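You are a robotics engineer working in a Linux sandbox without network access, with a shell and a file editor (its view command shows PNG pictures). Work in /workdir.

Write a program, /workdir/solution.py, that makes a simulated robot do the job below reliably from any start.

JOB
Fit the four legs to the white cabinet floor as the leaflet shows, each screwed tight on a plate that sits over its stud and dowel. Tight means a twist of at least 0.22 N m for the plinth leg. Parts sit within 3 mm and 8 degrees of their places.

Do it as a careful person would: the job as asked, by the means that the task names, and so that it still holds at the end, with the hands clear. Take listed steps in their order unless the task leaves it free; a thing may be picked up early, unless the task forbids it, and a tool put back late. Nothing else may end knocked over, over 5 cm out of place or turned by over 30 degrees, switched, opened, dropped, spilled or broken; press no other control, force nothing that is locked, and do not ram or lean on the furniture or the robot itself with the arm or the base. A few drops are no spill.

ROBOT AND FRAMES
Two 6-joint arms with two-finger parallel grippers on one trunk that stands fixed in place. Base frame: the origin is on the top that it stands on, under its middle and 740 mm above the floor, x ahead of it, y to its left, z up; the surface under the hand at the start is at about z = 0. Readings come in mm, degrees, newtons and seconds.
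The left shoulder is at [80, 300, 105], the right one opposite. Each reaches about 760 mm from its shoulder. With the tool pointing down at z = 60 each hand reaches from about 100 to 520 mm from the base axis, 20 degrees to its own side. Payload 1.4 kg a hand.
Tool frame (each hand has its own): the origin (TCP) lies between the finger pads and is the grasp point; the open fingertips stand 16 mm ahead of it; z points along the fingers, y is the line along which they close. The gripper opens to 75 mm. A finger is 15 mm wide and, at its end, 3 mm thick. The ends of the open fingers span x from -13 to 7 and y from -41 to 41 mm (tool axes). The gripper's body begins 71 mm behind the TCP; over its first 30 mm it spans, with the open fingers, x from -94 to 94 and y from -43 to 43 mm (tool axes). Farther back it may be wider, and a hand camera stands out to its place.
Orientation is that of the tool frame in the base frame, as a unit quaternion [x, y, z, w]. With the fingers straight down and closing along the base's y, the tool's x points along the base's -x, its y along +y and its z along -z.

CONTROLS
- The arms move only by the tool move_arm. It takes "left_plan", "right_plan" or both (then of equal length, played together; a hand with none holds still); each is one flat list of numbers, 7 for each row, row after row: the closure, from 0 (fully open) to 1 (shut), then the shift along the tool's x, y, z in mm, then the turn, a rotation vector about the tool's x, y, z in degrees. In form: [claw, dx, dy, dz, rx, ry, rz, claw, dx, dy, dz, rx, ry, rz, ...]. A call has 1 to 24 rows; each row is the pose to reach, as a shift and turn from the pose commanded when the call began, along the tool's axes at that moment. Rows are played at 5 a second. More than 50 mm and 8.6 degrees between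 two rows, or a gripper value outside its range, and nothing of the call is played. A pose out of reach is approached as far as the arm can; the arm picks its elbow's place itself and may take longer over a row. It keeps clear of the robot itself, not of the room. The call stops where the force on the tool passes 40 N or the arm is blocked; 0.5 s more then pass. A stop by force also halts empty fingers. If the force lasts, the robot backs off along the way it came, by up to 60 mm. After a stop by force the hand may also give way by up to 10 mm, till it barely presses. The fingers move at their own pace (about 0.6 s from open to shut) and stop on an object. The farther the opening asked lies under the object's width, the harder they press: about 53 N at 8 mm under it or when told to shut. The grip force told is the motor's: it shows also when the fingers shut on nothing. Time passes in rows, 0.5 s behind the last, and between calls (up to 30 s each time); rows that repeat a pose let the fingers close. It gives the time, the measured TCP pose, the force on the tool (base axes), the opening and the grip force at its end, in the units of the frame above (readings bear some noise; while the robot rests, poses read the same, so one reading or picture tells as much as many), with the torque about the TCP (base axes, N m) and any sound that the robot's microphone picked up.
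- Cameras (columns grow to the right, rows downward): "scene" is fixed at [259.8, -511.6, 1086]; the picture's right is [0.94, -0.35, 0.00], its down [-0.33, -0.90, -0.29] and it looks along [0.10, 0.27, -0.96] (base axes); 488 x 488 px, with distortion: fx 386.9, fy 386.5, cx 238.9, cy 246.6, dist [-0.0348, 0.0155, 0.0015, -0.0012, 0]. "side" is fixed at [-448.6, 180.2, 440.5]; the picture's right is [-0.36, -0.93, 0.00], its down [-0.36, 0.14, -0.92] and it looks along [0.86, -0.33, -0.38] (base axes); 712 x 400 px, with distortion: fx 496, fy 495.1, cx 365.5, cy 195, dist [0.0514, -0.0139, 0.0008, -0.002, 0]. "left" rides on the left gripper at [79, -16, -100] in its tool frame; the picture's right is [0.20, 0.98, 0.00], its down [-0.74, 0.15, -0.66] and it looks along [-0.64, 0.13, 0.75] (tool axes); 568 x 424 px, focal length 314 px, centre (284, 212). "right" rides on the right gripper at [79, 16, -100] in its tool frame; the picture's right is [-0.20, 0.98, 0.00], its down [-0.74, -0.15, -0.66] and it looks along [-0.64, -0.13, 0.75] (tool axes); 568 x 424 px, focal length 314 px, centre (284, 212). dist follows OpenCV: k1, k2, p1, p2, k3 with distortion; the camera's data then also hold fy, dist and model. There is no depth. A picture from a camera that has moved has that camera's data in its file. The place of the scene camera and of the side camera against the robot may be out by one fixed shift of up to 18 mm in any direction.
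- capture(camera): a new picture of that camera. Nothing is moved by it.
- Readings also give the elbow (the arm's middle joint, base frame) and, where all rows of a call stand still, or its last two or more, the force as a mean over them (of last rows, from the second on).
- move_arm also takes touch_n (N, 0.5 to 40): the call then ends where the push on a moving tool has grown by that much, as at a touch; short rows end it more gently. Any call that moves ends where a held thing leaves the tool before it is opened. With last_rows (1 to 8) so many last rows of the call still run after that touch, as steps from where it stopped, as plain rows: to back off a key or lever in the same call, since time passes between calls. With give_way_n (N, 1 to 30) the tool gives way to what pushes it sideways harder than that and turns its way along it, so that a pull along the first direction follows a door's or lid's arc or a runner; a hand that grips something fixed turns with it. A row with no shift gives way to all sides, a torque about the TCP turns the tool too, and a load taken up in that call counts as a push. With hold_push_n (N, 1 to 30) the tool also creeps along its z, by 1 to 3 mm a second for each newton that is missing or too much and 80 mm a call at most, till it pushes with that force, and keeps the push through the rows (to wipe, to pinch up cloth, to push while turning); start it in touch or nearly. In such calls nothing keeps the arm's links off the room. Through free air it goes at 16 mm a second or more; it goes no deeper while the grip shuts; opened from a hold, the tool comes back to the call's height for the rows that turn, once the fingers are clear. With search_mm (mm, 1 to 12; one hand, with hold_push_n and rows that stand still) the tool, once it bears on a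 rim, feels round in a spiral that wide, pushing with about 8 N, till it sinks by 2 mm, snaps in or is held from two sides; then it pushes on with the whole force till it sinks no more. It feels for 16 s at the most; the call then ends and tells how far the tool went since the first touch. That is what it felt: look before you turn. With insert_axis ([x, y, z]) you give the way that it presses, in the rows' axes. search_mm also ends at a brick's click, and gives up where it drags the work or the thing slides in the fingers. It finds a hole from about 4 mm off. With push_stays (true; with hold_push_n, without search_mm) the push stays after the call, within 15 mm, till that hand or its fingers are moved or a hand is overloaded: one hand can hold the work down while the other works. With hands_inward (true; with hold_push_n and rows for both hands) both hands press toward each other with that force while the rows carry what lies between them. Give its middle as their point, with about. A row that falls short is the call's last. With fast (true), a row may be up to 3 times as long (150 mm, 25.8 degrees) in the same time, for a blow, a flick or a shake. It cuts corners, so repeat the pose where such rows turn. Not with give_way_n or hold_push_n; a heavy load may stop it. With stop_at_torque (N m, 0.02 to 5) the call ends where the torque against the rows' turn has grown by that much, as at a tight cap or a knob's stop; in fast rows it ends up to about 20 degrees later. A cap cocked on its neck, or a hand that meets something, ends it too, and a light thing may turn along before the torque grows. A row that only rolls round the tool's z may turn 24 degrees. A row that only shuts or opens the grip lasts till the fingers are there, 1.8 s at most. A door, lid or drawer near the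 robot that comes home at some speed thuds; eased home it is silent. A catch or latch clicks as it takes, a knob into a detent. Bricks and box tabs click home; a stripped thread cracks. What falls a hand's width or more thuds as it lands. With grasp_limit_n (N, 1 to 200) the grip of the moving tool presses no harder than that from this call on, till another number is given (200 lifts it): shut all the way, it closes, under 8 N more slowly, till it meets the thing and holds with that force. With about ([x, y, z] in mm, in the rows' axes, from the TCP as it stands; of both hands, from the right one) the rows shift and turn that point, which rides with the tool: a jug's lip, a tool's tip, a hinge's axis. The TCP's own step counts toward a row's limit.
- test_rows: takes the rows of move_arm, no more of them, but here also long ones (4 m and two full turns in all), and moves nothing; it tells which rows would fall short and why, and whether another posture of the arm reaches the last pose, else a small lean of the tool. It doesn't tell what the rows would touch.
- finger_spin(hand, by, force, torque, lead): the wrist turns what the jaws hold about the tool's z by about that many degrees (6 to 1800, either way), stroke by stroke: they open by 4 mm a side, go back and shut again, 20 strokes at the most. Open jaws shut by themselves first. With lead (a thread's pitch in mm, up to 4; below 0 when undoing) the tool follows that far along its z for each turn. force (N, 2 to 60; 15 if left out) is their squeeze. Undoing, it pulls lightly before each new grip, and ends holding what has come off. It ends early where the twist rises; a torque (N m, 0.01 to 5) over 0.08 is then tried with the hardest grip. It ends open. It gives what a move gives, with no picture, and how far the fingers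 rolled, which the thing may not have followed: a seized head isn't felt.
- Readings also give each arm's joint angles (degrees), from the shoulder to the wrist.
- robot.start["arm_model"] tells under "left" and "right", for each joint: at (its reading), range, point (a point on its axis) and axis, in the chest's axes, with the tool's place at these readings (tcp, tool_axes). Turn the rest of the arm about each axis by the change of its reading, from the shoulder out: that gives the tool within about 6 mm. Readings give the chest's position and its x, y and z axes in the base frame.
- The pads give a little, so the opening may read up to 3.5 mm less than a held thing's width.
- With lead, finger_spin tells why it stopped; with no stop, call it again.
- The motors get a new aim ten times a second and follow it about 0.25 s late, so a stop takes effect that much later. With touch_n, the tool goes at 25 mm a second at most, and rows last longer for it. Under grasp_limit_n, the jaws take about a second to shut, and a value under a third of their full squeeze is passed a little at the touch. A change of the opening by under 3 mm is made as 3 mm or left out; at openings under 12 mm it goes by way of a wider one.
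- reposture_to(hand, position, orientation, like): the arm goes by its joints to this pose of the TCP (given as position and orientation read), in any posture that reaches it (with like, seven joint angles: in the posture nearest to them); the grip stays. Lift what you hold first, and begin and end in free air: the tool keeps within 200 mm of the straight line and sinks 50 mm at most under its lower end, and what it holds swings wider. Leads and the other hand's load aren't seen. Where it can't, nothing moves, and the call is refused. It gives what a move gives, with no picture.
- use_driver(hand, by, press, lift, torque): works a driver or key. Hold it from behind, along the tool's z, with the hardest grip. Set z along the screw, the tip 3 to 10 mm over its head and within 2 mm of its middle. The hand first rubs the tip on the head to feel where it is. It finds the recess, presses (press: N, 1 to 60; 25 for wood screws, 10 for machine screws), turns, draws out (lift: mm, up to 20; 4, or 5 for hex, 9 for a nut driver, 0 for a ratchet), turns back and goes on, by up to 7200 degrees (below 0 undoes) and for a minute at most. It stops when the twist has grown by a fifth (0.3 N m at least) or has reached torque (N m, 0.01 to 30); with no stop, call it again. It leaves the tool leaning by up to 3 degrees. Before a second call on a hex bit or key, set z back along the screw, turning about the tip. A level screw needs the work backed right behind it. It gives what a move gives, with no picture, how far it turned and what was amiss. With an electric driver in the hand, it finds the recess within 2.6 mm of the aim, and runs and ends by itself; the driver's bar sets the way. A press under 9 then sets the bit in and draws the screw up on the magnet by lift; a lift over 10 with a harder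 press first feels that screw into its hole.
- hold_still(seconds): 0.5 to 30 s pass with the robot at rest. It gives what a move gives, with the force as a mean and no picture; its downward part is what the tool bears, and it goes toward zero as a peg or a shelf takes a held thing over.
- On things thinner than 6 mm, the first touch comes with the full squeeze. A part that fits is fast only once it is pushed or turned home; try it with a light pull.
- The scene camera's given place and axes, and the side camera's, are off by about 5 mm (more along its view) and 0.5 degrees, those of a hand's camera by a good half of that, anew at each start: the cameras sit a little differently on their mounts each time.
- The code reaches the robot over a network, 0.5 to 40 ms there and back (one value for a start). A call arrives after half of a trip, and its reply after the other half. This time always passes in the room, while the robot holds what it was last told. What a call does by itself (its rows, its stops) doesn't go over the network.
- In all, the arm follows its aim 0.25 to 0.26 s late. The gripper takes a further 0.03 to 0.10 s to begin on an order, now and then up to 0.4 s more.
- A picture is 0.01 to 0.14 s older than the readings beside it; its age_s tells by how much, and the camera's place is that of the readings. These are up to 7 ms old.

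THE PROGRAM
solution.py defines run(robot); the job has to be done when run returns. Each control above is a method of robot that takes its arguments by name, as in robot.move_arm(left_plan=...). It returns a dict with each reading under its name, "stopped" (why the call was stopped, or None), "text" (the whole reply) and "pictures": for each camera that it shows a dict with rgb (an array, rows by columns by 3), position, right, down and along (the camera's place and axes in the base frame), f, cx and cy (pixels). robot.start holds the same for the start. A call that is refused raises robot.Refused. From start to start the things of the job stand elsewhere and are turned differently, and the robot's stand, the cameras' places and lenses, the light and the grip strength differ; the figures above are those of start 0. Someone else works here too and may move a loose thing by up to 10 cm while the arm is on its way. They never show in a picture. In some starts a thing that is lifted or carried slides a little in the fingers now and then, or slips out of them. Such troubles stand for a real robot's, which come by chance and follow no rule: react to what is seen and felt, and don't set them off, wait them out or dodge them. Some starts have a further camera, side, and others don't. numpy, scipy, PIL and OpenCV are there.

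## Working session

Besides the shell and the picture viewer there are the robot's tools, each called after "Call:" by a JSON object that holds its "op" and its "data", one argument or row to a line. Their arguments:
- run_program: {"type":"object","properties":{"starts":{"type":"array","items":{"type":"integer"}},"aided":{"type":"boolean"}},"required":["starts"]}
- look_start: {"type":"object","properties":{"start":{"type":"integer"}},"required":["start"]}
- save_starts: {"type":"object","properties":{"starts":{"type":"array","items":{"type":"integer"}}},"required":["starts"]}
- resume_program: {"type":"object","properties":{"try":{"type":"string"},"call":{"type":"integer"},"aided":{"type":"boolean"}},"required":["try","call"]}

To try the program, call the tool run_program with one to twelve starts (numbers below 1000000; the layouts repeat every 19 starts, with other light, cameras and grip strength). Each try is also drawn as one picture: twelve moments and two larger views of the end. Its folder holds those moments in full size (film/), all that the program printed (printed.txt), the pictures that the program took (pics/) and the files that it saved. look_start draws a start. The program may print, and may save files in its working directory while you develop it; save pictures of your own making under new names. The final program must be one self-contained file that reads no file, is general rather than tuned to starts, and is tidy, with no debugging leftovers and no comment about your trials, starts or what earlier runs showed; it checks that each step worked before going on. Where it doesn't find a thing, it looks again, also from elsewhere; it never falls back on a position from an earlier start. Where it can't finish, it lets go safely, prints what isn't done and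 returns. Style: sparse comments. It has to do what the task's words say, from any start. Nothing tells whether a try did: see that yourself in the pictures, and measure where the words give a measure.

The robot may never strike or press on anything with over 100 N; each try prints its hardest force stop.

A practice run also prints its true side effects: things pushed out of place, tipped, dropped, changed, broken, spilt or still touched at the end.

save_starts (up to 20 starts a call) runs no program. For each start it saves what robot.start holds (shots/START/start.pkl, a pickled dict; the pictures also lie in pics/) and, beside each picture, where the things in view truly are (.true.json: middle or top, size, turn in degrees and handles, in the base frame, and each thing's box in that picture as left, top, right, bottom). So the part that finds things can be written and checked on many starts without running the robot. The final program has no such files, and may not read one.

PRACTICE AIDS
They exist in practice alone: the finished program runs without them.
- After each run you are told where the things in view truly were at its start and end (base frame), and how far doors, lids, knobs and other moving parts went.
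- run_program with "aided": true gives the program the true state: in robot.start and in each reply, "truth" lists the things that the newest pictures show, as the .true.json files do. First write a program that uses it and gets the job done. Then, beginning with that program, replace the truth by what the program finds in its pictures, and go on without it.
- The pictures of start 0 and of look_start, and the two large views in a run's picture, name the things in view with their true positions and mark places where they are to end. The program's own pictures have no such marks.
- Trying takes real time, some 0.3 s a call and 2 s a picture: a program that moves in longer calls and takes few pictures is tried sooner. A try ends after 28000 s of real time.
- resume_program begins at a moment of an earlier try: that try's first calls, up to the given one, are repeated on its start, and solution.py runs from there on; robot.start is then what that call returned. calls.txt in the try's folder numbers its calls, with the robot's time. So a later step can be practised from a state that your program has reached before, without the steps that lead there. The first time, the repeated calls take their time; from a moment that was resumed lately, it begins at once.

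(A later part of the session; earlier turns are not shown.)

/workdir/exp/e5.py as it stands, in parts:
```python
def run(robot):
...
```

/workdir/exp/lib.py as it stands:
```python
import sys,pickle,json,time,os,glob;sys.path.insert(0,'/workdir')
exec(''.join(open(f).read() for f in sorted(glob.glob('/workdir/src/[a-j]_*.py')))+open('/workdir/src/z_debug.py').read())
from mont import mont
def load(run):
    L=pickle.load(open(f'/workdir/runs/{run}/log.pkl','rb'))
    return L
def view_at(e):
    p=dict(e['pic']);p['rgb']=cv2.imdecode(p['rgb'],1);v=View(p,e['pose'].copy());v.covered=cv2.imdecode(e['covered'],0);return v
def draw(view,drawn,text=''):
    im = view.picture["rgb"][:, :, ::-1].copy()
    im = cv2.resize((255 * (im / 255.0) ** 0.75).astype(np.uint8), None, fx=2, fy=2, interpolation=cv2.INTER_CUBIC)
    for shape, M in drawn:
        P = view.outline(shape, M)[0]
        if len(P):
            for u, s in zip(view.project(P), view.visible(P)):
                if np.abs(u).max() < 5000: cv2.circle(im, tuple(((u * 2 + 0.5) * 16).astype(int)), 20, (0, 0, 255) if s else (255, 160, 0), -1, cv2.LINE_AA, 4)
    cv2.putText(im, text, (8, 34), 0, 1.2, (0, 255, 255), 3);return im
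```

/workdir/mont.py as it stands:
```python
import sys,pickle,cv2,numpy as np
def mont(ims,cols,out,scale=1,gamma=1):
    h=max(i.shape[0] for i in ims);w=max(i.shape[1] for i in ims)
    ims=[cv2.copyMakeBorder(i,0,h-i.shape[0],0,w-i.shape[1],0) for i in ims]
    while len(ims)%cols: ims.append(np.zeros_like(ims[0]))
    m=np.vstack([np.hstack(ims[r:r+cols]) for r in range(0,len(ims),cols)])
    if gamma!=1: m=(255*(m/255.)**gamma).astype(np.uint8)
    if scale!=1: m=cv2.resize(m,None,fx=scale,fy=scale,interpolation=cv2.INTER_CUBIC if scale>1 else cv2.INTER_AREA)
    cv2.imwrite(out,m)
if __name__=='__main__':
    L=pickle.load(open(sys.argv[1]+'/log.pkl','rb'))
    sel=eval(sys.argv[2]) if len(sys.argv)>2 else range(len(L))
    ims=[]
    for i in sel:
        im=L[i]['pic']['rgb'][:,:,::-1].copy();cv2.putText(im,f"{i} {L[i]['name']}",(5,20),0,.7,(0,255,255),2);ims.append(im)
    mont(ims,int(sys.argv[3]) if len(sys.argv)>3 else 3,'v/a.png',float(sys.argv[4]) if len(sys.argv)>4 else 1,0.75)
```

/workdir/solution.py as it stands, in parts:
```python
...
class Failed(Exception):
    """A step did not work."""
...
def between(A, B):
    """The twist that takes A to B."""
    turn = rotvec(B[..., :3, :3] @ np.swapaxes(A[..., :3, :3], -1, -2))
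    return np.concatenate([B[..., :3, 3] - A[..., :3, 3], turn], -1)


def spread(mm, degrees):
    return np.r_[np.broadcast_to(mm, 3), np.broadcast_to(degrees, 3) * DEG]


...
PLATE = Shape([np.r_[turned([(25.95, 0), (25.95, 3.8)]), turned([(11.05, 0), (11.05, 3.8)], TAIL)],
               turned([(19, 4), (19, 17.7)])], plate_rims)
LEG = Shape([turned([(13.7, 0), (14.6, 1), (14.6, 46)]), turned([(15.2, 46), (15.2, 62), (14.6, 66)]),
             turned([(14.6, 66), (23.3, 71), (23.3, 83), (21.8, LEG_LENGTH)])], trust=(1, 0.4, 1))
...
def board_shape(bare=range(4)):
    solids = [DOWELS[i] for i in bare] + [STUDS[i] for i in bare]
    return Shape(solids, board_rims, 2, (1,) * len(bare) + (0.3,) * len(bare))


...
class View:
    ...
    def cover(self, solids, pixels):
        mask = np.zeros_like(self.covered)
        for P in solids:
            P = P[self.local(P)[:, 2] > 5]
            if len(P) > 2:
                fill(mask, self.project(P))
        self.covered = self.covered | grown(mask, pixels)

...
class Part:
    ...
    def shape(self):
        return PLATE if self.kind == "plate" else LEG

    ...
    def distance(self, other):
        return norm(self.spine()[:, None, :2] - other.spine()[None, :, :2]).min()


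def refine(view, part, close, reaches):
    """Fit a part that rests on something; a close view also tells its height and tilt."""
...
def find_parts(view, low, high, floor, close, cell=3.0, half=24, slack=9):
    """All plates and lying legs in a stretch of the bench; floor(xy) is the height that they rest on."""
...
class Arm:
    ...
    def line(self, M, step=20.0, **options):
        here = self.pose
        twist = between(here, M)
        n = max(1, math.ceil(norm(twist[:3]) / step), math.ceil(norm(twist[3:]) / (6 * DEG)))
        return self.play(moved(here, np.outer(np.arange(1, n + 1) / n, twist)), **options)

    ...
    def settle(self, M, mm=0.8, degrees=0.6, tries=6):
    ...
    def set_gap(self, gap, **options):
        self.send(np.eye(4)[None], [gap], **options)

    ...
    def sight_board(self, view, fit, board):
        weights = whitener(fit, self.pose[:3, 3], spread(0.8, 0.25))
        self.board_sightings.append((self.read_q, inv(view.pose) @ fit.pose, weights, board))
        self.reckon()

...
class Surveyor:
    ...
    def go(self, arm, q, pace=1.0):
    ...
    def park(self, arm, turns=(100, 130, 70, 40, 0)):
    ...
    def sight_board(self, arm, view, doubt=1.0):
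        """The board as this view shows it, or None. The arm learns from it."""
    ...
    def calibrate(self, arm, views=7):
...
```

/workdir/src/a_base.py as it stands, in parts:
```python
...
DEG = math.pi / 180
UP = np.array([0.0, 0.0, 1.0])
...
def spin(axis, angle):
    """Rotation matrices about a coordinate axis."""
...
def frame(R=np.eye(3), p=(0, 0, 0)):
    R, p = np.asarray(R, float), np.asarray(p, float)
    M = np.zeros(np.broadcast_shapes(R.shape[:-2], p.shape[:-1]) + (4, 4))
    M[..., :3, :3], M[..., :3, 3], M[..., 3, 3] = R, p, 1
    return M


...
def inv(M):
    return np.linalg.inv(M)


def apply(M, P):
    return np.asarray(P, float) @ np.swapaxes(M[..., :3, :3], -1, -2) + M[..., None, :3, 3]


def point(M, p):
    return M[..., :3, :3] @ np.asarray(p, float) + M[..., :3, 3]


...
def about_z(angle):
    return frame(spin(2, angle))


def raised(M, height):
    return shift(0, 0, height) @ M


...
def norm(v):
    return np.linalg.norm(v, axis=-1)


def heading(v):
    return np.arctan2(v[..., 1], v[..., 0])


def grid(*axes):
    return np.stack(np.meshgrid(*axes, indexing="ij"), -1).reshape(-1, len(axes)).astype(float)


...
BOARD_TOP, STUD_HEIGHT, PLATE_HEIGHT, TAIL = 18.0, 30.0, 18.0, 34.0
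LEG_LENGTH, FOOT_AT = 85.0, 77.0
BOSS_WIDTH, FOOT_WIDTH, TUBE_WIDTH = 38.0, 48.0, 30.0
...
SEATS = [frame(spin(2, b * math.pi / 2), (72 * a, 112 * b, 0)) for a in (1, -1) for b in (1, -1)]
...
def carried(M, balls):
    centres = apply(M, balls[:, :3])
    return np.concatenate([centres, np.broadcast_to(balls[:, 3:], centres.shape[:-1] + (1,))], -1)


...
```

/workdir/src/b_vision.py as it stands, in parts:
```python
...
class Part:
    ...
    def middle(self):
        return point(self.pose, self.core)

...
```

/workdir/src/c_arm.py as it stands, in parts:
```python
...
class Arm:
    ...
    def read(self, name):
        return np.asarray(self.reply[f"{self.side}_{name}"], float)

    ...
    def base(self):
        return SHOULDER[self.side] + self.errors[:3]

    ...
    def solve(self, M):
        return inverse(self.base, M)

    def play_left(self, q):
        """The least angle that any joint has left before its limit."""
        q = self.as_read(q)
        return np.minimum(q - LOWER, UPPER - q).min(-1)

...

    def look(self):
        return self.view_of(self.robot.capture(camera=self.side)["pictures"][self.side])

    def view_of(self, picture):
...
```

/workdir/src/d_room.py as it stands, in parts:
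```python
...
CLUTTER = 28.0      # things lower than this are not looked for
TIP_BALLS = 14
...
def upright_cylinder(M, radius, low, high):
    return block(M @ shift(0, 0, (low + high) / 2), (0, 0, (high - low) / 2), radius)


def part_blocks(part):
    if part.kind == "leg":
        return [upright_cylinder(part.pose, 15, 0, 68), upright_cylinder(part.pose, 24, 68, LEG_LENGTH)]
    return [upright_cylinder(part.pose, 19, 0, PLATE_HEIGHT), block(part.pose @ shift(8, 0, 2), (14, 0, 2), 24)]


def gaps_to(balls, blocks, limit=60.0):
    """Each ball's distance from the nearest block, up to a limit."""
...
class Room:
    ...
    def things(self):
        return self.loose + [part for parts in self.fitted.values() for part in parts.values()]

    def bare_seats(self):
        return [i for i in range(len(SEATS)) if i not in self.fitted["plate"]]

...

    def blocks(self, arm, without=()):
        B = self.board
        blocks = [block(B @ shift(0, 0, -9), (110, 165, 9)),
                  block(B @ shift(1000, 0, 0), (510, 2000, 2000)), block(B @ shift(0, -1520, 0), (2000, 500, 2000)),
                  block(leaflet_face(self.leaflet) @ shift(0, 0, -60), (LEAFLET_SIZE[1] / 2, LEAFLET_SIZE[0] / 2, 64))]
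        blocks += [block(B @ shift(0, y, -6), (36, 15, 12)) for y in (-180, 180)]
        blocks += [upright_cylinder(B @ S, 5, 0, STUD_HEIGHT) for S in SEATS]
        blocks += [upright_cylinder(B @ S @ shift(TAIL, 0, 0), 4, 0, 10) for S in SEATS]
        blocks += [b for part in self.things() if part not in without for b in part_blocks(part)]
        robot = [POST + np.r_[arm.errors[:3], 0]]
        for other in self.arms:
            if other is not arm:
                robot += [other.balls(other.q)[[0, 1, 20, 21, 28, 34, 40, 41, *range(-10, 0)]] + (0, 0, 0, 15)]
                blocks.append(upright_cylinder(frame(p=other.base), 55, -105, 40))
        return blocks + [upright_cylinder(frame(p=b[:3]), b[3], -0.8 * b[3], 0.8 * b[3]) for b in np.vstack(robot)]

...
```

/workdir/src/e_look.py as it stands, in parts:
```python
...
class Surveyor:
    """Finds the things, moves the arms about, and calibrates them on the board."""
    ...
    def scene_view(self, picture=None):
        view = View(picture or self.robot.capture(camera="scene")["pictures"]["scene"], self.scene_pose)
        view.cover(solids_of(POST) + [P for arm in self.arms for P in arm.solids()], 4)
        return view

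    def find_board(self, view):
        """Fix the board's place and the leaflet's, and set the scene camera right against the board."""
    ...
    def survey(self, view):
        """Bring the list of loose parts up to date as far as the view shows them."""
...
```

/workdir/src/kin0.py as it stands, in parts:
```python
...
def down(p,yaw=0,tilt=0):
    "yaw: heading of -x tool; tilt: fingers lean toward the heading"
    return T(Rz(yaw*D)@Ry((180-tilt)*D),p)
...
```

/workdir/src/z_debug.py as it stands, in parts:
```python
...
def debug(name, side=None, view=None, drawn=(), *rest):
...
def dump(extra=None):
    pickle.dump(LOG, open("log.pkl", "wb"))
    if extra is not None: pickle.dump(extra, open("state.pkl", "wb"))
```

```bash
cd /workdir && cat runs/007_start9/printed.txt
```

```text
after [-0.21  0.19 -0.1   0.12 -0.13 -0.04]
[-0.05  0.24 -0.22  0.33 -0.05  0.07]
[-0.05  0.24 -0.22  0.33 -0.05  0.07]
[-0.05  0.24 -0.22  0.33 -0.05  0.07]
joint 0
0.15 [ 0.01  0.25 -0.23  0.33 -0.04  0.13] [ 0.3 -0.6 -0.3] [0.   0.02 0.01]
0.30 [ 0.11  0.23 -0.29  0.37 -0.15  0.03] [-5.3 -6.5 -3.9] [ 0.04 -0.1  -0.04]
0.45 [ 0.2   0.15 -0.34  0.39 -0.1  -0.05] [ 0.1 -0.6 -0.7] [ 0.01 -0.02 -0.01]
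0.60 [ 0.33  0.19 -0.4   0.4  -0.09 -0.06] [ 0.  -0.8  1.5] [-0.02 -0.01 -0.01]
0.75 [ 0.55  0.11 -0.24  0.33 -0.06  0.04] [0.9 0.1 0.3] [0.   0.03 0.03]
0.90 [ 0.76  0.21 -0.33  0.43 -0.1  -0.09] [ 0.3  0.3 -0.7] [ 0.02  0.   -0.03]
0.75 [ 0.7   0.23 -0.37  0.44 -0.11 -0.16] [-0.6 -0.7 -0.3] [ 0.01 -0.01 -0.02]
0.60 [ 0.62  0.17 -0.3   0.33 -0.05  0.11] [-0.4  0.2  0. ] [-0.03  0.02 -0.03]
0.45 [ 0.42  0.11 -0.13  0.17 -0.18  0.04] [-3.1 -3.8 -2.2] [ 0.03 -0.02 -0.03]
0.30 [ 0.27  0.18 -0.3   0.31 -0.1  -0.13] [-0.3 -1.2 -0.7] [ 0.02  0.05 -0.02]
0.15 [ 0.2   0.16 -0.26  0.3  -0.11 -0.2 ] [-0.4  0.2 -0.1] [-0.01 -0.01 -0.01]
0.00 [-0.01  0.17 -0.29  0.31 -0.11  0.01] [-0.9 -0.4  0.7] [0.04 0.   0.01]
-0.15 [-0.11  0.21 -0.38  0.37 -0.12  0.01] [2.1 2.7 0.8] [-0.02 -0.01  0.01]
-0.30 [-0.27  0.24 -0.38  0.33 -0.15 -0.15] [-0.1 -0.3  1. ] [ 0.01  0.   -0.02]
-0.45 [-0.51  0.22 -0.33  0.31 -0.15  0.02] [-0.9 -1.  -0.1] [ 0.   -0.01  0.  ]
-0.30 [-0.42  0.23 -0.36  0.33 -0.15 -0.04] [-1.1 -0.9 -0.1] [-0.02 -0.01 -0.05]
-0.15 [-0.27  0.24 -0.41  0.36 -0.13  0.11] [-1.  -0.6 -0.1] [ 0.02  0.03 -0.02]
0.00 [-0.14  0.21 -0.36  0.35 -0.11  0.13] [-0.7 -1.7 -0.8] [0.   0.01 0.03]
joint 1
0.15 [-0.19  0.1  -0.18  0.13 -0.19 -0.06] [0.4 2.  0.6] [-0.03  0.06 -0.06]
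0.30 [-0.18  0.29  0.05  0.   -0.08 -0.06] [-2.  -2.6 -1.3] [0.   0.01 0.03]
0.45 [-0.2   0.38 -0.07  0.05 -0.07 -0.03] [-0.1  0.1 -0.2] [-0.04  0.02  0.02]
0.60 [-0.07  0.57  0.03 -0.05  0.11  0.08] [-1.4 -2.4 -1.9] [ 0.03 -0.04  0.  ]
0.75 [-0.06  0.59  0.01 -0.04  0.11  0.09] [-1.  -2.1  0. ] [0.01 0.01 0.02]
0.90 [-0.29  1.12 -0.42  0.37 -0.16 -0.12] [-5.8 -5.7 -3.5] [-0.02 -0.13 -0.05]
0.75 [-0.1   1.13 -0.66  0.44  0.07  0.06] [1.7 2.  1.4] [-0.05  0.11  0.01]
0.60 [-0.25  1.17 -0.66  0.51 -0.01 -0.09] [-5.2 -4.8 -3.3] [ 0.06 -0.09 -0.03]
0.45 [-0.17  1.1  -0.62  0.34 -0.15  0.  ] [2.1 1.9 0.4] [-0.01 -0.03  0.  ]
0.30 [-0.14  1.06 -0.58  0.34 -0.15  0.03] [0.4 0.8 0. ] [ 0.01 -0.01  0.02]
0.15 [-0.14  0.42  0.15 -0.21 -0.06  0.03] [1.3 1.5 0.8] [-0.04  0.02  0.03]
0.00 [-0.17  0.42  0.12 -0.08 -0.12 -0.  ] [-1.3 -1.4 -1.8] [ 0.02 -0.01  0.02]
-0.15 [-0.07  0.    0.18 -0.24 -0.12  0.06] [3.7 3.1 2.4] [0.05 0.02 0.02]
-0.30 [-0.1   0.11  0.07 -0.09 -0.07  0.02] [ 0.8  0.3 -0.7] [0.04 0.   0.01]
-0.45 [-0.14  0.15 -0.1   0.14 -0.13 -0.02] [ 0.3  0.4 -0.3] [0.   0.04 0.01]
-0.30 [-0.14  0.15 -0.1   0.14 -0.13 -0.02] [-0.7 -0.7  0.2] [0.04 0.01 0.01]
-0.15 [-0.1   0.16 -0.1   0.14 -0.12  0.02] [ 0.6  0.3 -0.3] [0.02 0.01 0.01]
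0.00 [-0.1   0.05  0.11 -0.07 -0.07  0.02] [1.5 1.6 0.4] [-0.03  0.02  0.  ]
joint 2
0.15 [-0.13  0.17 -0.05  0.23 -0.07 -0.01] [-0.8 -0.2  0. ] [-0.01 -0.01  0.01]
0.30 [-0.14  0.21 -0.02  0.16 -0.07 -0.03] [1.1 1.5 0. ] [ 0.   -0.03 -0.03]
0.45 [-0.14  0.12  0.13  0.25 -0.01  0.02] [4.4 4.5 1.9] [-0.13  0.01  0.02]
0.60 [-0.13  0.17  0.22  0.11 -0.01  0.03] [1.1 0.1 0.4] [-0.01  0.03  0.  ]
0.75 [-0.1   0.25  0.42  0.1   0.   -0.05] [0.9 0.7 0.8] [-0.03  0.    0.  ]
0.90 [-0.24  0.22  0.78  0.02 -0.   -0.08] [-6.  -4.5 -3.8] [ 0.05 -0.04 -0.04]
0.75 [-0.11  0.23  0.69  0.09  0.02  0.05] [ 0.4 -0.6 -0.4] [ 0.03 -0.03  0.02]
0.60 [-0.03  0.26  0.43  0.34  0.02  0.02] [-4.2 -5.8 -2.9] [ 0.01 -0.01  0.03]
0.45 [-0.11  0.29 -0.03  0.4   0.05  0.05] [-4.9 -3.6 -2.2] [ 0.04 -0.03  0.02]
0.30 [-0.1   0.34 -0.13  0.44  0.06  0.06] [-0.8 -1.5 -0.6] [-0.01 -0.02  0.03]
0.15 [-0.21  0.35 -0.17  0.33 -0.27 -0.03] [1.4 1.  0.1] [0.   0.   0.01]
0.00 [-0.19  0.36 -0.17  0.33 -0.27 -0.01] [-1.2  0.2 -0.9] [ 0.01  0.   -0.02]
-0.15 [-0.13  0.13  0.03 -0.06 -0.08 -0.02] [-0.3  1.1 -0.5] [-0.04 -0.03 -0.01]
-0.30 [-0.08  0.12  0.02 -0.04 -0.07  0.04] [-0.6 -0.5 -1.1] [-0.01 -0.03  0.03]
-0.45 [-0.1   0.2  -0.46  0.1  -0.08  0.02] [-1.5 -2.  -0.9] [0.03 0.   0.04]
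-0.30 [-0.12  0.2  -0.48  0.12 -0.09 -0.  ] [0.8 0.3 0.4] [ 0.03 -0.01 -0.01]
-0.15 [-0.12  0.2  -0.48  0.12 -0.09 -0.  ] [1.  0.4 0.1] [-0.04  0.01 -0.01]
0.00 [-0.22 -0.04  0.39 -0.21 -0.24 -0.09] [-3.8 -5.7 -2.9] [ 0.03 -0.05 -0.04]
joint 4
0.15 [-0.16  0.01  0.3  -0.12 -0.13 -0.03] [ 0.9 -0.4 -0.8] [ 0.04 -0.02  0.  ]
0.30 [-0.12  0.01  0.26 -0.08  0.13 -0.02] [1.6 1.4 0.6] [-0.04  0.03  0.  ]
0.45 [-0.08  0.04  0.27 -0.12  0.13 -0.08] [-4.3 -4.8 -2.5] [ 0.03 -0.01  0.01]
0.60 [-0.11  0.06  0.2  -0.08  0.39 -0.03] [ 0.5 -0.2  0.6] [-0.03  0.02 -0.05]
0.75 [-0.11  0.06  0.2  -0.08  0.39 -0.03] [ 1.1 -0.4 -0.1] [-0.05  0.02  0.01]
0.90 [-0.09  0.08  0.17 -0.07  0.65  0.02] [0.3 0.5 0. ] [0.03 0.02 0.01]
0.75 [-0.08  0.06  0.19 -0.08  0.65  0.03] [ 1.2  0.  -0.3] [ 0.02  0.06 -0.03]
0.60 [-0.08  0.03  0.05  0.09  0.65  0.03] [-0.6 -2.2 -0.4] [0.   0.01 0.02]
0.45 [-0.09  0.05  0.    0.12  0.65  0.02] [-0.5 -1.  -1.2] [-0.02 -0.01 -0.02]
0.30 [ 0.01  0.05 -0.    0.12  0.66 -0.04] [-0.6 -1.5 -1.8] [ 0.02 -0.02  0.05]
0.15 [-0.16  0.12  0.02 -0.11  0.32 -0.07] [1.1 0.9 1. ] [-0.01  0.01  0.04]
0.00 [-0.05  0.29 -0.46  0.41  0.25  0.04] [-0.2 -2.6 -0.8] [-0.03 -0.04 -0.03]
-0.15 [-0.07  0.28 -0.46  0.41  0.25  0.02] [ 0.2 -1.8 -1.3] [-0.01 -0.01  0.02]
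-0.30 [-0.14  0.21 -0.35  0.31 -0.23  0.04] [0.9 0.3 0.5] [-0.04 -0.01  0.02]
-0.45 [-0.14  0.21 -0.35  0.31 -0.23  0.04] [0.2 0.3 0.1] [ 0.    0.   -0.03]
-0.30 [-0.14  0.21 -0.35  0.31 -0.23  0.04] [1.  0.3 0.1] [ 0.   -0.02  0.  ]
-0.15 [-0.14  0.21 -0.35  0.31 -0.23  0.04] [ 0.9  0.3 -0.1] [ 0.   -0.02 -0.03]
0.00 [-0.16  0.2  -0.35  0.3  -0.23  0.02] [-0.4  0.1  0. ] [ 0.   -0.04  0.01]
1 [-0.27  0.39 -0.16 -0.07 -0.29 -0.27] [-0.21  0.36 -0.09 -0.11 -0.3  -0.36] [0.9 1.5 0.5] [0.03 0.02 0.07]
0 [ 0.12 -0.06 -0.15  0.35  0.06  0.13] [-0.06 -0.1  -0.14  0.37  0.04  0.04] [-0.1 -1.1  0. ] [-0.03  0.01 -0.02]
-1 [ 0.03  0.07 -0.36  0.6   0.1  -0.03] [ 0.05  0.05 -0.24  0.24  0.08 -0.06] [-0.1  0.4  1.1] [-0.06  0.   -0.01]
0 [-0.11  0.32  0.01 -0.19  0.03  0.  ] [-0.08  0.32 -0.02 -0.17  0.03  0.02] [1.3 1.7 0.6] [ 0.01 -0.01  0.  ]
2 [-0.2   0.37 -0.34 -0.05 -0.26 -0.27] [-0.17  0.34 -0.25 -0.05 -0.14 -0.09] [1.4 1.2 1. ] [0.03 0.01 0.03]
0 [ 0.03  0.1  -0.11  0.16  0.07  0.29] [-0.03  0.02  0.12 -0.09  0.1   0.22] [0.3 0.6 0.8] [-0.01 -0.01  0.  ]
-2 [-0.01  0.02 -0.3   0.47  0.26 -0.02] [ 0.02  0.02 -0.25  0.31  0.3  -0.04] [-0.6  0.  -0.4] [-0.04 -0.02  0.  ]
0 [-0.26  0.29 -0.06 -0.18 -0.2  -0.13] [-0.22  0.32 -0.08 -0.09 -0.25 -0.19] [ 0.  -0.1 -0.2] [ 0.01 -0.02 -0.03]
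t: 79.8
left_position: [397.5, 296.3, 114.1]
left_orientation: [0.0, 1.0, -0.003, -0.009]
left_ft_force: [-0.3, 0.2, -0.3]
left_mean force: [-0.25, -0.05, 0.17]
left_torque: [0.0, 0.0, -0.03]
left_opening: 75.1
left_grasp_force: 0.1
left_joint angles: [0.4, 25.7, 0.0, 75.7, 79.8, 89.7, 0.4]
left_elbow: [194.1, 299.0, 343.0]
right_position: [301.1, -20.0, 108.4]
right_orientation: [-0.421, 0.903, 0.038, 0.077]
right_ft_force: [0.0, -0.1, -0.2]
right_mean force: [0.11, -0.24, -0.48]
right_torque: [0.01, -0.02, -0.03]
right_opening: 75.1
right_grasp_force: 0.0
right_joint angles: [49.2, 22.1, 0.0, 81.0, 67.0, 89.7, -0.7]
right_elbow: [138.0, -210.1, 350.0]
chest position: [0.1, 0.0, 105.0]
chest axes: [[1.0, 0.0, 0.0], [0.0, 1.0, 0.0], [0.0, 0.0, 1.0]]
```

```bash
cd /workdir && python3 - <<'E'
s=open('src/c_arm.py').read()
s=s.replace('''    def look(self):
        return''','''    def look(self):
        self.reply = self.robot.hold_still(seconds=0.5)
        return''')
open('src/c_arm.py','w').write(s)
s=open('src/d_room.py').read()
s=s.replace("def blocks(self, arm, without=()):","def blocks(self, arm, without=(), other_arm=True):")
s=s.replace('''                robot += [other.balls(other.q)[[0, 1, 20, 21, 28, 34, 40, 41, *range(-10, 0)]] + (0, 0, 0, 15)]
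                blocks.append(upright_cylinder(frame(p=other.base), 55, -105, 40))
''','''                blocks.append(upright_cylinder(frame(p=other.base), 55, -105, 60))
                if other_arm:
                    robot.append(other.balls(other.q)[[0, 1, 20, 21, 28, 34, 40, 41, *range(-10, 0)]] + (0, 0, 0, 15))
''')
open('src/d_room.py','w').write(s)
E
cat > src/f_plan.py <<'E'


# ---------------------------------------------------------------- choosing grips

def grip(tilt, height, pad):
    """The tool's pose in a part's frame, leaning by tilt, with the pad's point on the part's axis at this height."""
    R = spin(1, math.pi - tilt)
    return frame(R, height * UP - R @ np.array(pad, float))


TILTS = {"plate": np.array([0, 10, 20, 30, 38, 43, 47, -10, -20, -30]) * DEG,
         "leg": np.array([0, 8, 16, 24, 32, 40, 47, 54, 61, 68, 82, 97, 110, 120, 128,
                          -8, -16, -45, -52, -60, -68, -82, -97, -110, -118]) * DEG}
TURNS = np.arange(24) * 15 * DEG
GRIPS = {kind: about_z(TURNS) @ np.array(grips)[:, None] for kind, grips in {
    "plate": [grip(t, 7 + 6 * (math.cos(t) + abs(math.sin(t))), (0, 0, 9)) for t in TILTS["plate"]],
    "leg": [grip(t, FOOT_AT, (-2, 0, 4)) for t in TILTS["leg"]]}.items()}
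WIDTH = {"plate": BOSS_WIDTH, "leg": FOOT_WIDTH}
APPROACH_GAP = {"plate": 62.0, "leg": 70.0}
LIFT, BACK_OFF = 36.0, 45.0
STEP_COST = 3.0


def backed_off(M, distance):
    """The tool drawn back and up, along the plane of its fingers."""
    y, z = M[..., :3, 1], M[..., :3, 2]
    away = UP - y * y[..., 2:] - 0.7 * z
    return frame(M[..., :3, :3], M[..., :3, 3] + distance * away / norm(away)[..., None])


def shortfall(value, least, ample):
    return np.where(value < least, np.inf, np.clip((ample - value) / (ample - least), 0, 1) ** 2)


def longest_run(ok):
    """First index and length of the longest stretch of true values round a circle."""
    best, length = (0, 0), 0
    for i in range(2 * len(ok)):
        length = min(length + 1, len(ok)) if ok[i % len(ok)] else 0
        best = max(best, ((i - length + 1) % len(ok), length), key=lambda run: run[1])
    return best


@dataclass
class Move:
    """One arm takes a part and puts it on a seat or, for another grip, on the board."""
    cost: float
    arm: Arm
    part: Part
    take: np.ndarray
    put: np.ndarray
    target: np.ndarray
    seat: object = None


class Planner:
    def __init__(self, room):
        self.room = room

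    def strain(self, arm, tools, gap, blocks, extras=()):
        """How awkward each tool pose is; infinite if it, or one of its extra poses, can't be had."""
        q = arm.solve(tools)
        play = np.min([arm.play_left(q)] + [arm.play_left(arm.solve(M)) + 1 * DEG for M in extras], 0)
        cost = shortfall(play, 3 * DEG, 14 * DEG)
        ok = np.isfinite(cost)
        balls = arm.balls(q[ok], gap, load=False)
        height = balls[..., 2] - balls[..., 3]
        gaps = np.minimum(gaps_to(balls, blocks, 25), height)
        own = gaps_to(balls[:, :-10], [upright_cylinder(frame(p=arm.base), 45, -105, 45)], 25)
        cost[ok] += (shortfall(gaps[:, :TIP_BALLS].min(1), 2, 8)
                     + 2 * shortfall(np.minimum(gaps[:, TIP_BALLS:].min(1), own.min(1)), 6, 22)
                     + 2 * shortfall(height[:, TIP_BALLS:].min(1), 6, CLUTTER + 8))
        return cost

    def grip_costs(self, arm, part, poses):
        """Cost by pose of the part, tilt and turn."""
        tools = np.asarray(poses)[:, None, None] @ GRIPS[part.kind]
        blocks = self.room.blocks(arm, [part], other_arm=False)
        cost = self.strain(arm, tools, APPROACH_GAP[part.kind], blocks, [raised(tools, LIFT), backed_off(tools, BACK_OFF)])
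        tilts = TILTS[part.kind][:, None]
        if part.kind == "plate":
            return cost + 0.6 * np.abs(tilts) + 0.25 * (1 + np.cos(TURNS))
        return cost + 3 * tools[..., 2, 1] ** 2 + 0.3 * (tilts < 0)

    def stroke_range(self, arm, part, pose, tilt):
        """Which turns of a grip are open for screwing a leg whose final pose this is."""
        tools = pose @ GRIPS["leg"][tilt]
        blocks = self.room.blocks(arm, [part], other_arm=False)
        return np.isfinite(self.strain(arm, tools, FOOT_WIDTH + 14, blocks, [raised(tools, 14)]))

    def goals(self, kind):
        room = self.room
        seats = [i for i in range(len(SEATS)) if i not in room.fitted[kind] and (kind == "plate" or i in room.fitted["plate"])]
        return seats, [raised(room.board @ SEATS[i], PLATE_HEIGHT if kind == "leg" else 0) for i in seats]

    def goal_costs(self, arm, part, poses):
        cost = self.grip_costs(arm, part, poses)
        if part.kind == "leg":
            for k, pose in enumerate(poses):
                for t, tilt in enumerate(TILTS["leg"]):
                    first, length = longest_run(self.stroke_range(arm, part, pose, t)) if abs(tilt) < 35 * DEG else (0, 0)
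                    within = (np.arange(len(TURNS)) - first) % len(TURNS) < length
                    cost[k, t] += np.where(within & (length > 4), 8 / max(length, 1) + 3 * abs(tilt), np.inf)
        return cost

    def stages(self, part):
        """Free places on the board where the part can be put down."""
        B, turns = self.room.board, np.arange(12) * 30 * DEG
        spots = apply(B, grid((-60, 0, 60), (-32, 32), [0]))
        poses = [(plate_flat if part.kind == "plate" else leg_lying)(p, turn, BOARD_TOP) for p in spots for turn in turns]
        if part.kind == "leg":
            poses += list(frame(p=apply(B, np.r_[grid((-70, 0, 70), (-40, 0, 40), [0]), grid([0], (-120, -80, 80, 120), [0])])))
        poses = np.array(poses)
        others = [b for other in self.room.things() if other is not part for b in part_blocks(other)]
        others += [upright_cylinder(B @ S, 5, 0, STUD_HEIGHT) for S in SEATS]
        return poses[gaps_to(carried(poses, part.balls), others).min(-1) > 12]

    def plan(self, part, arms):
        """The first move of the easiest way to get the part onto a free seat, or None."""
        seats, goals = self.goals(part.kind)
        grips = GRIPS[part.kind]

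        def by_grip(cost):
            """A leg is round, so the turn may differ between taking and putting it."""
            return cost.min(-1) if part.kind == "leg" else cost.reshape(len(cost), -1)

        def best_move(arm, there, poses, values, seats):
            total = by_grip(here[arm]) + by_grip(there) + values[:, None]
            k, g = np.unravel_index(total.argmin(), total.shape)
            if part.kind == "leg":
                take, put = grips[g, here[arm][0, g].argmin()], grips[g, there[k, g].argmin()]
            else:
                take = put = grips.reshape(-1, 4, 4)[g]
            return Move(total[k, g] + STEP_COST, arm, part, take, put, poses[k], seats and seats[k])

        extra = {arm: 0 if arm.calibrated else 1.0 for arm in arms}
        here = {arm: self.grip_costs(arm, part, [part.pose]) + extra[arm] for arm in arms}
        at_goal = {arm: self.goal_costs(arm, part, goals) + extra[arm] for arm in arms}
        moves = [best_move(arm, at_goal[arm], goals, np.zeros(len(goals)), seats) for arm in arms]
        if min(move.cost for move in moves) > 2 * STEP_COST + 1:
            stages = self.stages(part)
            at_stage = {arm: self.grip_costs(arm, part, stages) for arm in arms}
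            values = np.full(len(stages), np.inf)
            for _ in range(2):
                onward = {arm: np.minimum(by_grip(at_goal[arm]).min(0), (by_grip(at_stage[arm]) + values[:, None]).min(0))
                          for arm in arms}
                values = STEP_COST + np.min([(by_grip(at_stage[arm]) + onward[arm]).min(1) for arm in arms], 0)
            moves += [best_move(arm, at_stage[arm], stages, values, None) for arm in arms]
        move = min(moves, key=lambda move: move.cost)
        return move if np.isfinite(move.cost) else None
E
cat > exp/t_plan.py <<'E'
exec(open('/workdir/exp/lib.py').read())
class R: pass
def world(i):
    """the layout from both saved pictures of it"""
    best=None
    for j in (i,i+19):
        s=pickle.load(open(f'/workdir/shots/{j}/start.pkl','rb'));r=R();r.start=s
        S=Surveyor(r);v=S.scene_view(s['pictures']['scene'])
        if not S.find_board(v): print('no board',j);continue
        S.survey(v)
        if best is None or len(S.room.loose)>len(best.room.loose): best=S
    return best
if __name__=='__main__':
  for i in eval(sys.argv[1]):
    S=world(i);P=Planner(S.room);room=S.room;print('layout',i,len(room.loose),room.board[:2,3])
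    for a in S.arms: a.calibrated=True
    for kind in ('plate','leg'):
        if kind=='leg':
            for k in room.bare_seats(): room.fitted['plate'][k]=Part('plate',room.board@SEATS[k])
        while any(p.kind==kind for p in room.loose) and len(room.fitted[kind])<4:
            t=time.time()
            ms=[(p,P.plan(p,S.arms)) for p in room.loose if p.kind==kind]
            p,m=max(ms,key=lambda x:x[1].cost if x[1] else 99);out=f'  {kind} {p.middle[:2].round()} d={min(norm(p.middle[:2]-a.base[:2]) for a in S.arms):.0f} az={heading(p.pose[:3,2])/DEG:.0f}'
            for step in range(4):
                if m is None: out+=' NONE';break
                out+=f' | {m.arm.side[0]} c={m.cost:.1f} t={180-np.arccos(m.take[2,2])/DEG:.0f}{"-" if m.take[2,0]>1e-6 else ""} yz={(p.pose@m.take)[2,1]:.1f} -> '+(f'seat{m.seat}' if m.seat is not None else ('up' if m.target[2,2]>.9 else 'lie')+str(point(inv(room.board),m.target[:3,3])[:2].round()))
                p.pose=m.target
                if m.seat is not None: room.fitted[kind][m.seat]=p;break
                m=P.plan(p,S.arms)
            room.loose.remove(p);print(out,'%.1fs'%(time.time()-t),flush=True)
E
time python3 exp/t_plan.py "[9,0,15,18]"
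```

```text
layout 9 4 [306.55  13.35]
  plate [ 121. -131.] d=180 az=-175 | r c=3.1 t=0 yz=0.0 -> seat3 0.1s
  plate [ 262. -250.] d=208 az=-121 | r c=3.1 t=0 yz=0.0 -> seat1 0.0s
  plate [152. 182.] d=150 az=-162 | l c=3.1 t=0 yz=0.0 -> seat0 0.0s
  leg [555. 248.] d=498 az=56 | l c=10.5 t=82 yz=-0.3 -> lie[-23.  53.] | l c=6.9 t=54 yz=0.0 -> up[-70. -40.] | r c=3.9 t=8 yz=0.0 -> seat3 1.1s
layout 0 8 [ 327.09 -176.89]
  plate [ 654. -508.] d=629 az=10 | r c=5.3 t=43 yz=-0.0 -> seat1 0.1s
  plate [ -7. -96.] d=215 az=143 | r c=3.8 t=38 yz=-0.0 -> seat0 0.1s
  plate [192. 183.] d=176 az=99 | l c=3.4 t=10 yz=0.0 -> seat2 0.0s
  plate [ 529. -315.] d=470 az=40 | r c=3.3 t=10 yz=-0.0 -> seat3 0.0s
  leg [ 373. -482.] d=363 az=-14 | r c=9.8 t=82 yz=-0.0 -> lie[-30.  62.] | r c=6.7 t=32 yz=0.0 -> seat3 2.1s
  leg [322. 132.] d=312 az=-10 | l c=9.4 t=120 yz=0.0 -> lie[-19.  43.] | r c=6.4 t=32 yz=0.0 -> seat0 1.5s
  leg [ 91. 104.] d=199 az=-30 | r c=7.0 t=61 yz=-0.0 -> up[-70.   0.] | r c=4.0 t=8 yz=0.0 -> seat2 0.9s
  leg [ 476. -437.] d=438 az=91 | r c=7.6 t=61 yz=0.0 -> up[-70. -40.] | r c=4.6 t=16 yz=0.0 -> seat1 0.5s
layout 15 8 [ 410.64 -235.73]
  plate [ 727. -271.] d=668 az=-11 NONE 0.2s
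  plate [ 342. -401.] d=299 az=-56 | r c=3.3 t=0 yz=0.0 -> seat3 0.1s
  plate [259. 102.] d=281 az=94 | r c=3.2 t=10 yz=0.0 -> seat0 0.0s
  plate [ 173. -119.] d=213 az=105 | r c=3.1 t=0 yz=-0.0 -> seat2 0.0s
  leg [ 768. -469.] d=728 az=-55 NONE 1.6s
  leg [ 631. -615.] d=652 az=140 | r c=8.5 t=45- yz=0.3 -> up[-70. -40.] | r c=3.9 t=8 yz=0.0 -> seat2 1.5s
  leg [353.  24.] d=403 az=-37 | r c=8.2 t=68 yz=0.3 -> up[-70. -40.] | r c=4.5 t=16 yz=0.0 -> seat0 0.8s
  leg [128.  96.] d=215 az=148 | l c=7.5 t=61 yz=-0.0 -> up[0. 0.] | r c=4.5 t=16 yz=0.0 -> seat3 0.4s
layout 18 8 [ 400.  -191.2]
  plate [ 676. -296.] d=616 az=36 | r c=4.4 t=38 yz=-0.0 -> seat2 0.1s
  plate [265. 154.] d=252 az=86 | l c=3.4 t=20 yz=0.0 -> seat0 0.1s
  plate [344.  24.] d=397 az=80 | r c=3.6 t=10- yz=-0.0 -> seat1 0.0s
  plate [ 495. -429.] d=454 az=9 | r c=3.4 t=10 yz=-0.0 -> seat3 0.0s
  leg [ 736. -546.] d=720 az=-174 NONE 1.8s
  leg [244.  -5.] d=348 az=7 NONE 1.5s
  leg [ 478. -542.] d=483 az=36 | r c=9.9 t=110 yz=-0.0 -> lie[-49.  73.] | r c=6.9 t=68 yz=0.0 -> up[-70. -40.] | r c=3.9 t=8 yz=0.0 -> seat2 1.7s
  leg [ 153. -210.] d=130 az=88 | r c=7.3 t=68 yz=0.0 -> up[-70. -40.] | r c=4.3 t=8 yz=0.0 -> seat3 0.5s
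real	0m34.130s
user	0m44.836s
sys	0m1.181s
```

```bash
cd /workdir && cat > src/g_hands.py <<'E'


# ---------------------------------------------------------------- handling the parts

class Lost(Failed):
    """A part is not where it was thought to be."""


class Handler(Surveyor):
    def __init__(self, robot):
        super().__init__(robot)
        self.planner = Planner(self.room)

    def look(self, arm, at=None):
        """A hand view in which all known things but one are covered."""
        view = arm.look()
        others = [part for part in self.room.things() if part is not at and at is not None and part.distance(at) > 20]
        return view

    def go_to(self, arm, M, pace=1.0):
        q = arm.solve(M)
        if arm.play_left(q) < 0:
            raise Failed(f"the {arm.side} arm does not reach")
        self.go(arm, q, pace)

    def locate(self, view, part):
        """Measure a loose part from close by."""
        for reach in (30, 130):
            found = [other for other in find_parts(view, part.middle[:2] - reach, part.middle[:2] + reach, self.room.floor, True)
                     if other.kind == part.kind]
            if found:
                return min(found, key=lambda other: norm(other.middle - part.middle)).pose
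        return None

    def take(self, move):
        arm, part = move.arm, move.part
        arm.gap = APPROACH_GAP[part.kind]
        self.go_to(arm, backed_off(part.pose @ move.take, BACK_OFF))
        view = arm.look()
        if part.kind == "leg" and part.upright:
            fit = refine(view, part, True, (12, 8, 4, 2, 2))
            pose = fit.pose if fit.match > 0.6 else None
        else:
            pose = self.locate(view, part)
        debug("take", arm.side, view, [(part.shape, pose if pose is not None else part.pose)],
              None if pose is None else between(part.pose, pose) / spread(1, 1), None if pose is None else (pose[2, 3], pose[2, 2]))
        if pose is None:
            raise Lost(f"the {part.kind} is not there")
        part.pose = rested(part, pose)
        tool = part.pose @ move.take
        arm.line(backed_off(tool, 18))
        arm.settle(backed_off(tool, 14), 2, 1)
        arm.line(tool, 8)
        arm.settle(tool, 1.2, 1, 3)
        before = arm.pose
        arm.set_gap(0)
        debug("grip", arm.side, None, (), arm.opening, arm.read("grasp_force"), between(tool, before) / spread(1, 1), between(tool, arm.pose) / spread(1, 1), arm.read("ft_force"))
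        self.room.loose.remove(part)
        arm.part, arm.hold = part, inv(move.take)
        arm.line(raised(arm.pose, LIFT), 12)

    def measure_hold(self, arm, view):
        part = arm.part
        fit = view.fit(part.shape, arm.pose @ arm.hold, spread(3, 4), (10, 6, 3, 2, 2), part.core)
        hold = inv(arm.pose) @ fit.pose
        debug("hold", arm.side, view, [(part.shape, fit.pose)], fit.match, fit.seen, point(hold, part.core) - point(arm.hold, part.core),
              between(arm.hold, hold)[3:] / DEG, arm.opening)
        if fit.match > 0.5:
            arm.hold = hold
        return fit


def rested(part, pose):
    """The pose with the freedoms put right that the part's rest or roundness settles."""
    if part.kind == "plate":
        return frame(spin(2, heading(pose[:3, 0])), pose[:3, 3])
    middle, z = point(pose, (0, 0, FOOT_AT)), pose[:3, 2]
    if z[2] > 0.9:
        return frame(part.pose[:3, :3], middle - FOOT_AT * UP)
    return frame(spin(2, heading(z)) @ spin(1, math.acos(z[2])), middle - FOOT_AT * z)
E
cat > exp/e6.py <<'E'

def st(arm,name,ref):
    P=arm.pose@arm.hold
    print(name,between(ref,P)/spread(1,1),'F',arm.read('ft_force'),'T',arm.read('torque'),'op',arm.opening,arm.reply['stopped'],'t',arm.reply['t'])
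def words(arm): print('   >>',[l for l in arm.reply['text'].split('\n') if not l.startswith(('left_','right_','chest','t:'))])
def save(H,name):
    pickle.dump(dict(arms=[{k:v for k,v in a.__dict__.items() if k not in('robot','reply','part')} for a in H.arms],board=H.room.board,leaflet=H.room.leaflet,
      loose=[(p.kind,p.pose) for p in H.room.loose],fitted={k:{i:p.pose for i,p in v.items()} for k,v in H.room.fitted.items()},scene=H.scene_pose,held=[a.part and a.part.kind for a in H.arms]),open(name+'.pkl','wb'))
    print('SAVED',name,max(a.reply['t'] for a in H.arms))
def run(robot):
  H=Handler(robot);room=H.room
  try:
    v=H.scene_view(robot.start['pictures']['scene']);H.find_board(v);H.survey(v)
    for a in H.arms: H.park(a)
    v=H.scene_view();H.find_board(v);H.survey(v)
    a=H.arms[1];H.calibrate(a);save(H,'s0')
    for n in range(2):
        m=min((m for m in (H.planner.plan(p,[a]) for p in room.loose if p.kind=='plate') if m),key=lambda m:m.cost)
        H.take(m);part=m.part
        H.go_to(a,raised(m.target,STUD_HEIGHT+14)@inv(a.hold))
        v=a.look();H.measure_hold(a,v);v.cover([apply(a.pose@a.hold,P) for P in part.shape.solids],4)
        pose0=a.pose;B=H.sight_board(a,v);B=room.board if B is None else a.pose@inv(pose0)@B
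        seat=B@SEATS[m.seat];print('local',between(m.target,seat)/spread(1,1))
        seat=frame(m.target[:3,:3],seat[:3,3])
        a.settle(raised(seat,STUD_HEIGHT+3)@inv(a.hold));st(a,'above',seat)
        v=a.look();debug('above',a.side,v,[(PLATE,a.pose@a.hold),(board_shape(),B)]);save(H,f'p{n}')
        for h in (30,27,24,20,16,12,9,6,3,1,-1):
            a.line(raised(seat,h)@inv(a.hold));st(a,f'h{h}',seat)
            if (a.pose@a.hold)[2,3]-seat[2,3]>h+4 or a.reply['stopped']: break
        v=a.look();debug('down',a.side,v,[(PLATE,a.pose@a.hold),(board_shape(),B)])
        a.set_gap(56);a.part=None;part.pose=m.target;room.fitted['plate'][m.seat]=part
        a.line(backed_off(a.pose,45));v=a.look();f=refine(v,part,True,(8,4,2,2));debug('after',a.side,v,[(PLATE,f.pose)],f.match,between(seat,f.pose)/spread(1,1))
    save(H,'s1')
    m=min((m for m in (H.planner.plan(p,[a]) for p in room.loose if p.kind=='leg') if m),key=lambda m:m.cost)
    print(m.cost,m.take,m.target,m.seat)
    H.take(m);part=m.part;v=a.look();H.measure_hold(a,v)
    H.go_to(a,raised(m.target,30)@m.put);v=a.look();H.measure_hold(a,v);save(H,'l0')
    tgt=m.target@m.put@inv(m.take)
    a.settle(raised(tgt,8)@inv(a.hold),1.5,1)
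    for h in (4,1,-1):
        a.line(raised(tgt,h)@inv(a.hold));st(a,f'h{h}',tgt)
    a.set_gap(70);part.pose=m.target;a.part=None;room.loose.append(part);a.line(backed_off(a.pose,45))
    v=a.look();f=refine(v,part,True,(8,4,2,2));debug('after',a.side,v,[(LEG,f.pose)],f.match,between(part.pose,f.pose)/spread(1,1))
    save(H,'l1')
    m=H.planner.plan(part,[a]);print(m.cost,m.take,m.target,m.seat)
    H.take(m);H.go_to(a,raised(m.target,26)@m.put)
    v=a.look();H.measure_hold(a,v);save(H,'l2')
  finally: dump()
E
cat src/[a-g]_*.py src/z_debug.py exp/e6.py > solution.py
```

```text
(no output)
```

Call:
{"op": "run_program", "data": {
  "starts": [9]
}}

```text
start 9: the program crashed; ended at 105 s after 93 calls; force stops 0; side effects: none; picture: runs/008_start9/film.png
truly, at the start (base frame, mm): leg plate middle [286.0, 444.0, 9.0], turned 125.0 degrees; leg plate middle [157.0, 206.0, 9.0], turned 47.0 degrees; leg plate middle [127.0, -110.0, 9.0], turned 24.0 degrees; leg plate middle [250.0, -234.0, 9.0], turned -176.0 degrees; plinth leg middle [260.0, 310.0, 20.0], turned -105.0 degrees; plinth leg middle [555.0, 265.0, 20.0], turned 149.0 degrees; plinth leg middle [332.0, -320.0, 20.0], turned -20.0 degrees; plinth leg middle [533.0, -248.0, 20.0], turned -135.0 degrees; leg stand middle [372.0, 338.0, 13.0], turned -97.0 degrees; leg stand middle [379.0, -372.0, 13.0], turned -68.0 degrees; leaflet middle [551.0, -6.0, 133.0], turned -100.0 degrees; brad box middle [670.0, -530.0, 18.0], turned -73.0 degrees; pine offcut middle [670.0, 610.0, 10.0], turned -121.0 degrees
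truly, at the end (base frame, mm): leg plate middle [286.0, 444.0, 9.0], turned 125.0 degrees; leg plate middle [157.0, 206.0, 9.0], turned 47.0 degrees; leg plate middle [377.0, -92.0, 27.0], turned -90.0 degrees; leg plate middle [233.0, -92.0, 27.0], turned -90.0 degrees; plinth leg middle [260.0, 310.0, 20.0], turned -105.0 degrees; plinth leg middle [555.0, 265.0, 20.0], turned 149.0 degrees; plinth leg middle [332.0, -320.0, 20.0], turned -20.0 degrees; plinth leg middle [533.0, -248.0, 20.0], turned -135.0 degrees; leg stand middle [379.0, -372.0, 13.0], turned -68.0 degrees; brad box middle [670.0, -530.0, 18.0], turned -73.0 degrees; leaflet middle [551.0, -6.0, 133.0], turned -100.0 degrees; leg stand middle [372.0, 338.0, 13.0], turned -97.0 degrees
t [-0.51  0.83  1.32  0.06  0.65 -6.88] (np.float64(1.3196354153907723), np.float64(0.9999371919929864))
 grip right 35.60 53.1 [-0.72 -0.15  0.24  0.04 -0.07 -0.08] [-0.73  0.33  0.28  0.28 -0.06 -0.2 ] [1.  0.6 1. ]
14 hold right 0.82 0.82 [0.08 0.03 0.86] [ 0.75 -0.13 -6.81] 35.60
15 board right 0.83 0.41 [ 0.58 -0.8  -1.45  0.07 -0.03 -0.14]
local [ 0.29 -0.52 -1.11  0.08 -0.07 -0.09]
above [-0.19 -0.48 32.95  0.03  0.03 -0.02] F [0.1 0.3 0.3] T [-0.01  0.04  0.03] op 35.6 None t 82.6
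16 above right
SAVED p1 83.6
h30 [-0.15 -0.08 29.16 -0.06 -0.04 -0.02] F [1.3 1.6 0.4] T [-0.03  0.03  0.01] op 35.6 None t 84.4
h27 [-0.07 -0.26 27.34  0.03  0.03 -0.02] F [ 0.2  0.  -0.4] T [-0.03  0.03  0.01] op 35.6 None t 85.1
h24 [ 0.04 -0.04 24.04  0.03  0.03 -0.02] F [-0.2 -0.3 -0.8] T [-0.05 -0.01  0.04] op 35.6 None t 85.9
h20 [-0.23 -0.23 19.44  0.03  0.02 -0.02] F [0.9 1.6 0.3] T [-0.05  0.08 -0.01] op 35.6 None t 86.6
h16 [ 0.97  0.31 17.19  0.06 -0.23 -0.03] F [-0.1 -0.4  1.5] T [-0.04  0.05  0.02] op 35.6 None t 87.3
h12 [-0.87 -0.39  9.79 -0.42  0.69 -0.08] F [-6.1 -3.8 -2. ] T [ 0.03 -0.04  0.  ] op 35.6 None t 88.1
h9 [-0.36  0.06  7.49 -0.09  0.21 -0.1 ] F [ 0.9  1.3 -0.8] T [-0.01  0.   -0.01] op 35.6 None t 88.8
h6 [-0.31 -0.11  5.66  0.26 -0.1  -0.12] F [2.8 1.1 1.6] T [-0.03  0.02 -0.02] op 35.6 None t 89.5
h3 [ 0.41  0.08  5.09  0.15 -0.17  0.23] F [-2.2 -1.1 -0.3] T [ 0.03  0.   -0.05] op 35.6 None t 90.3
h1 [ 0.75  0.31  1.99  0.23 -0.26 -0.12] F [-0.2  0.1  0.5] T [ 0.   -0.01  0.  ] op 35.6 None t 91.0
h-1 [-0.24 -0.27  0.44  0.03  0.02 -0.02] F [-1.1 -0.1  0.7] T [ 0.05 -0.07 -0.02] op 35.6 None t 91.7
17 down right
18 after right 0.77 [-0.22 -0.81  0.18 -0.17 -0.11  0.31]
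SAVED s1 95.9
7.024837113373596 [[-0.48  0.    0.87 -4.47]
 [ 0.    1.    0.    0.  ]
 [-0.87  0.   -0.48 77.19]
 [ 0.    0.    0.    1.  ]] [[  1.     0.     0.   303.48]
 [  0.     1.     0.   -92.01]
 [  0.     0.     1.    18.  ]
 [  0.     0.     0.     1.  ]] None
19 take right None None
Traceback (most recent call last):
  File "solution.py", line 1281, in run
    H.take(m);part=m.part;v=a.look();H.measure_hold(a,v)
    ~~~~~~^^^
  File "solution.py", line 1188, in take
    raise Lost(f"the {part.kind} is not there")
<run_path>.Lost: the leg is not there
```

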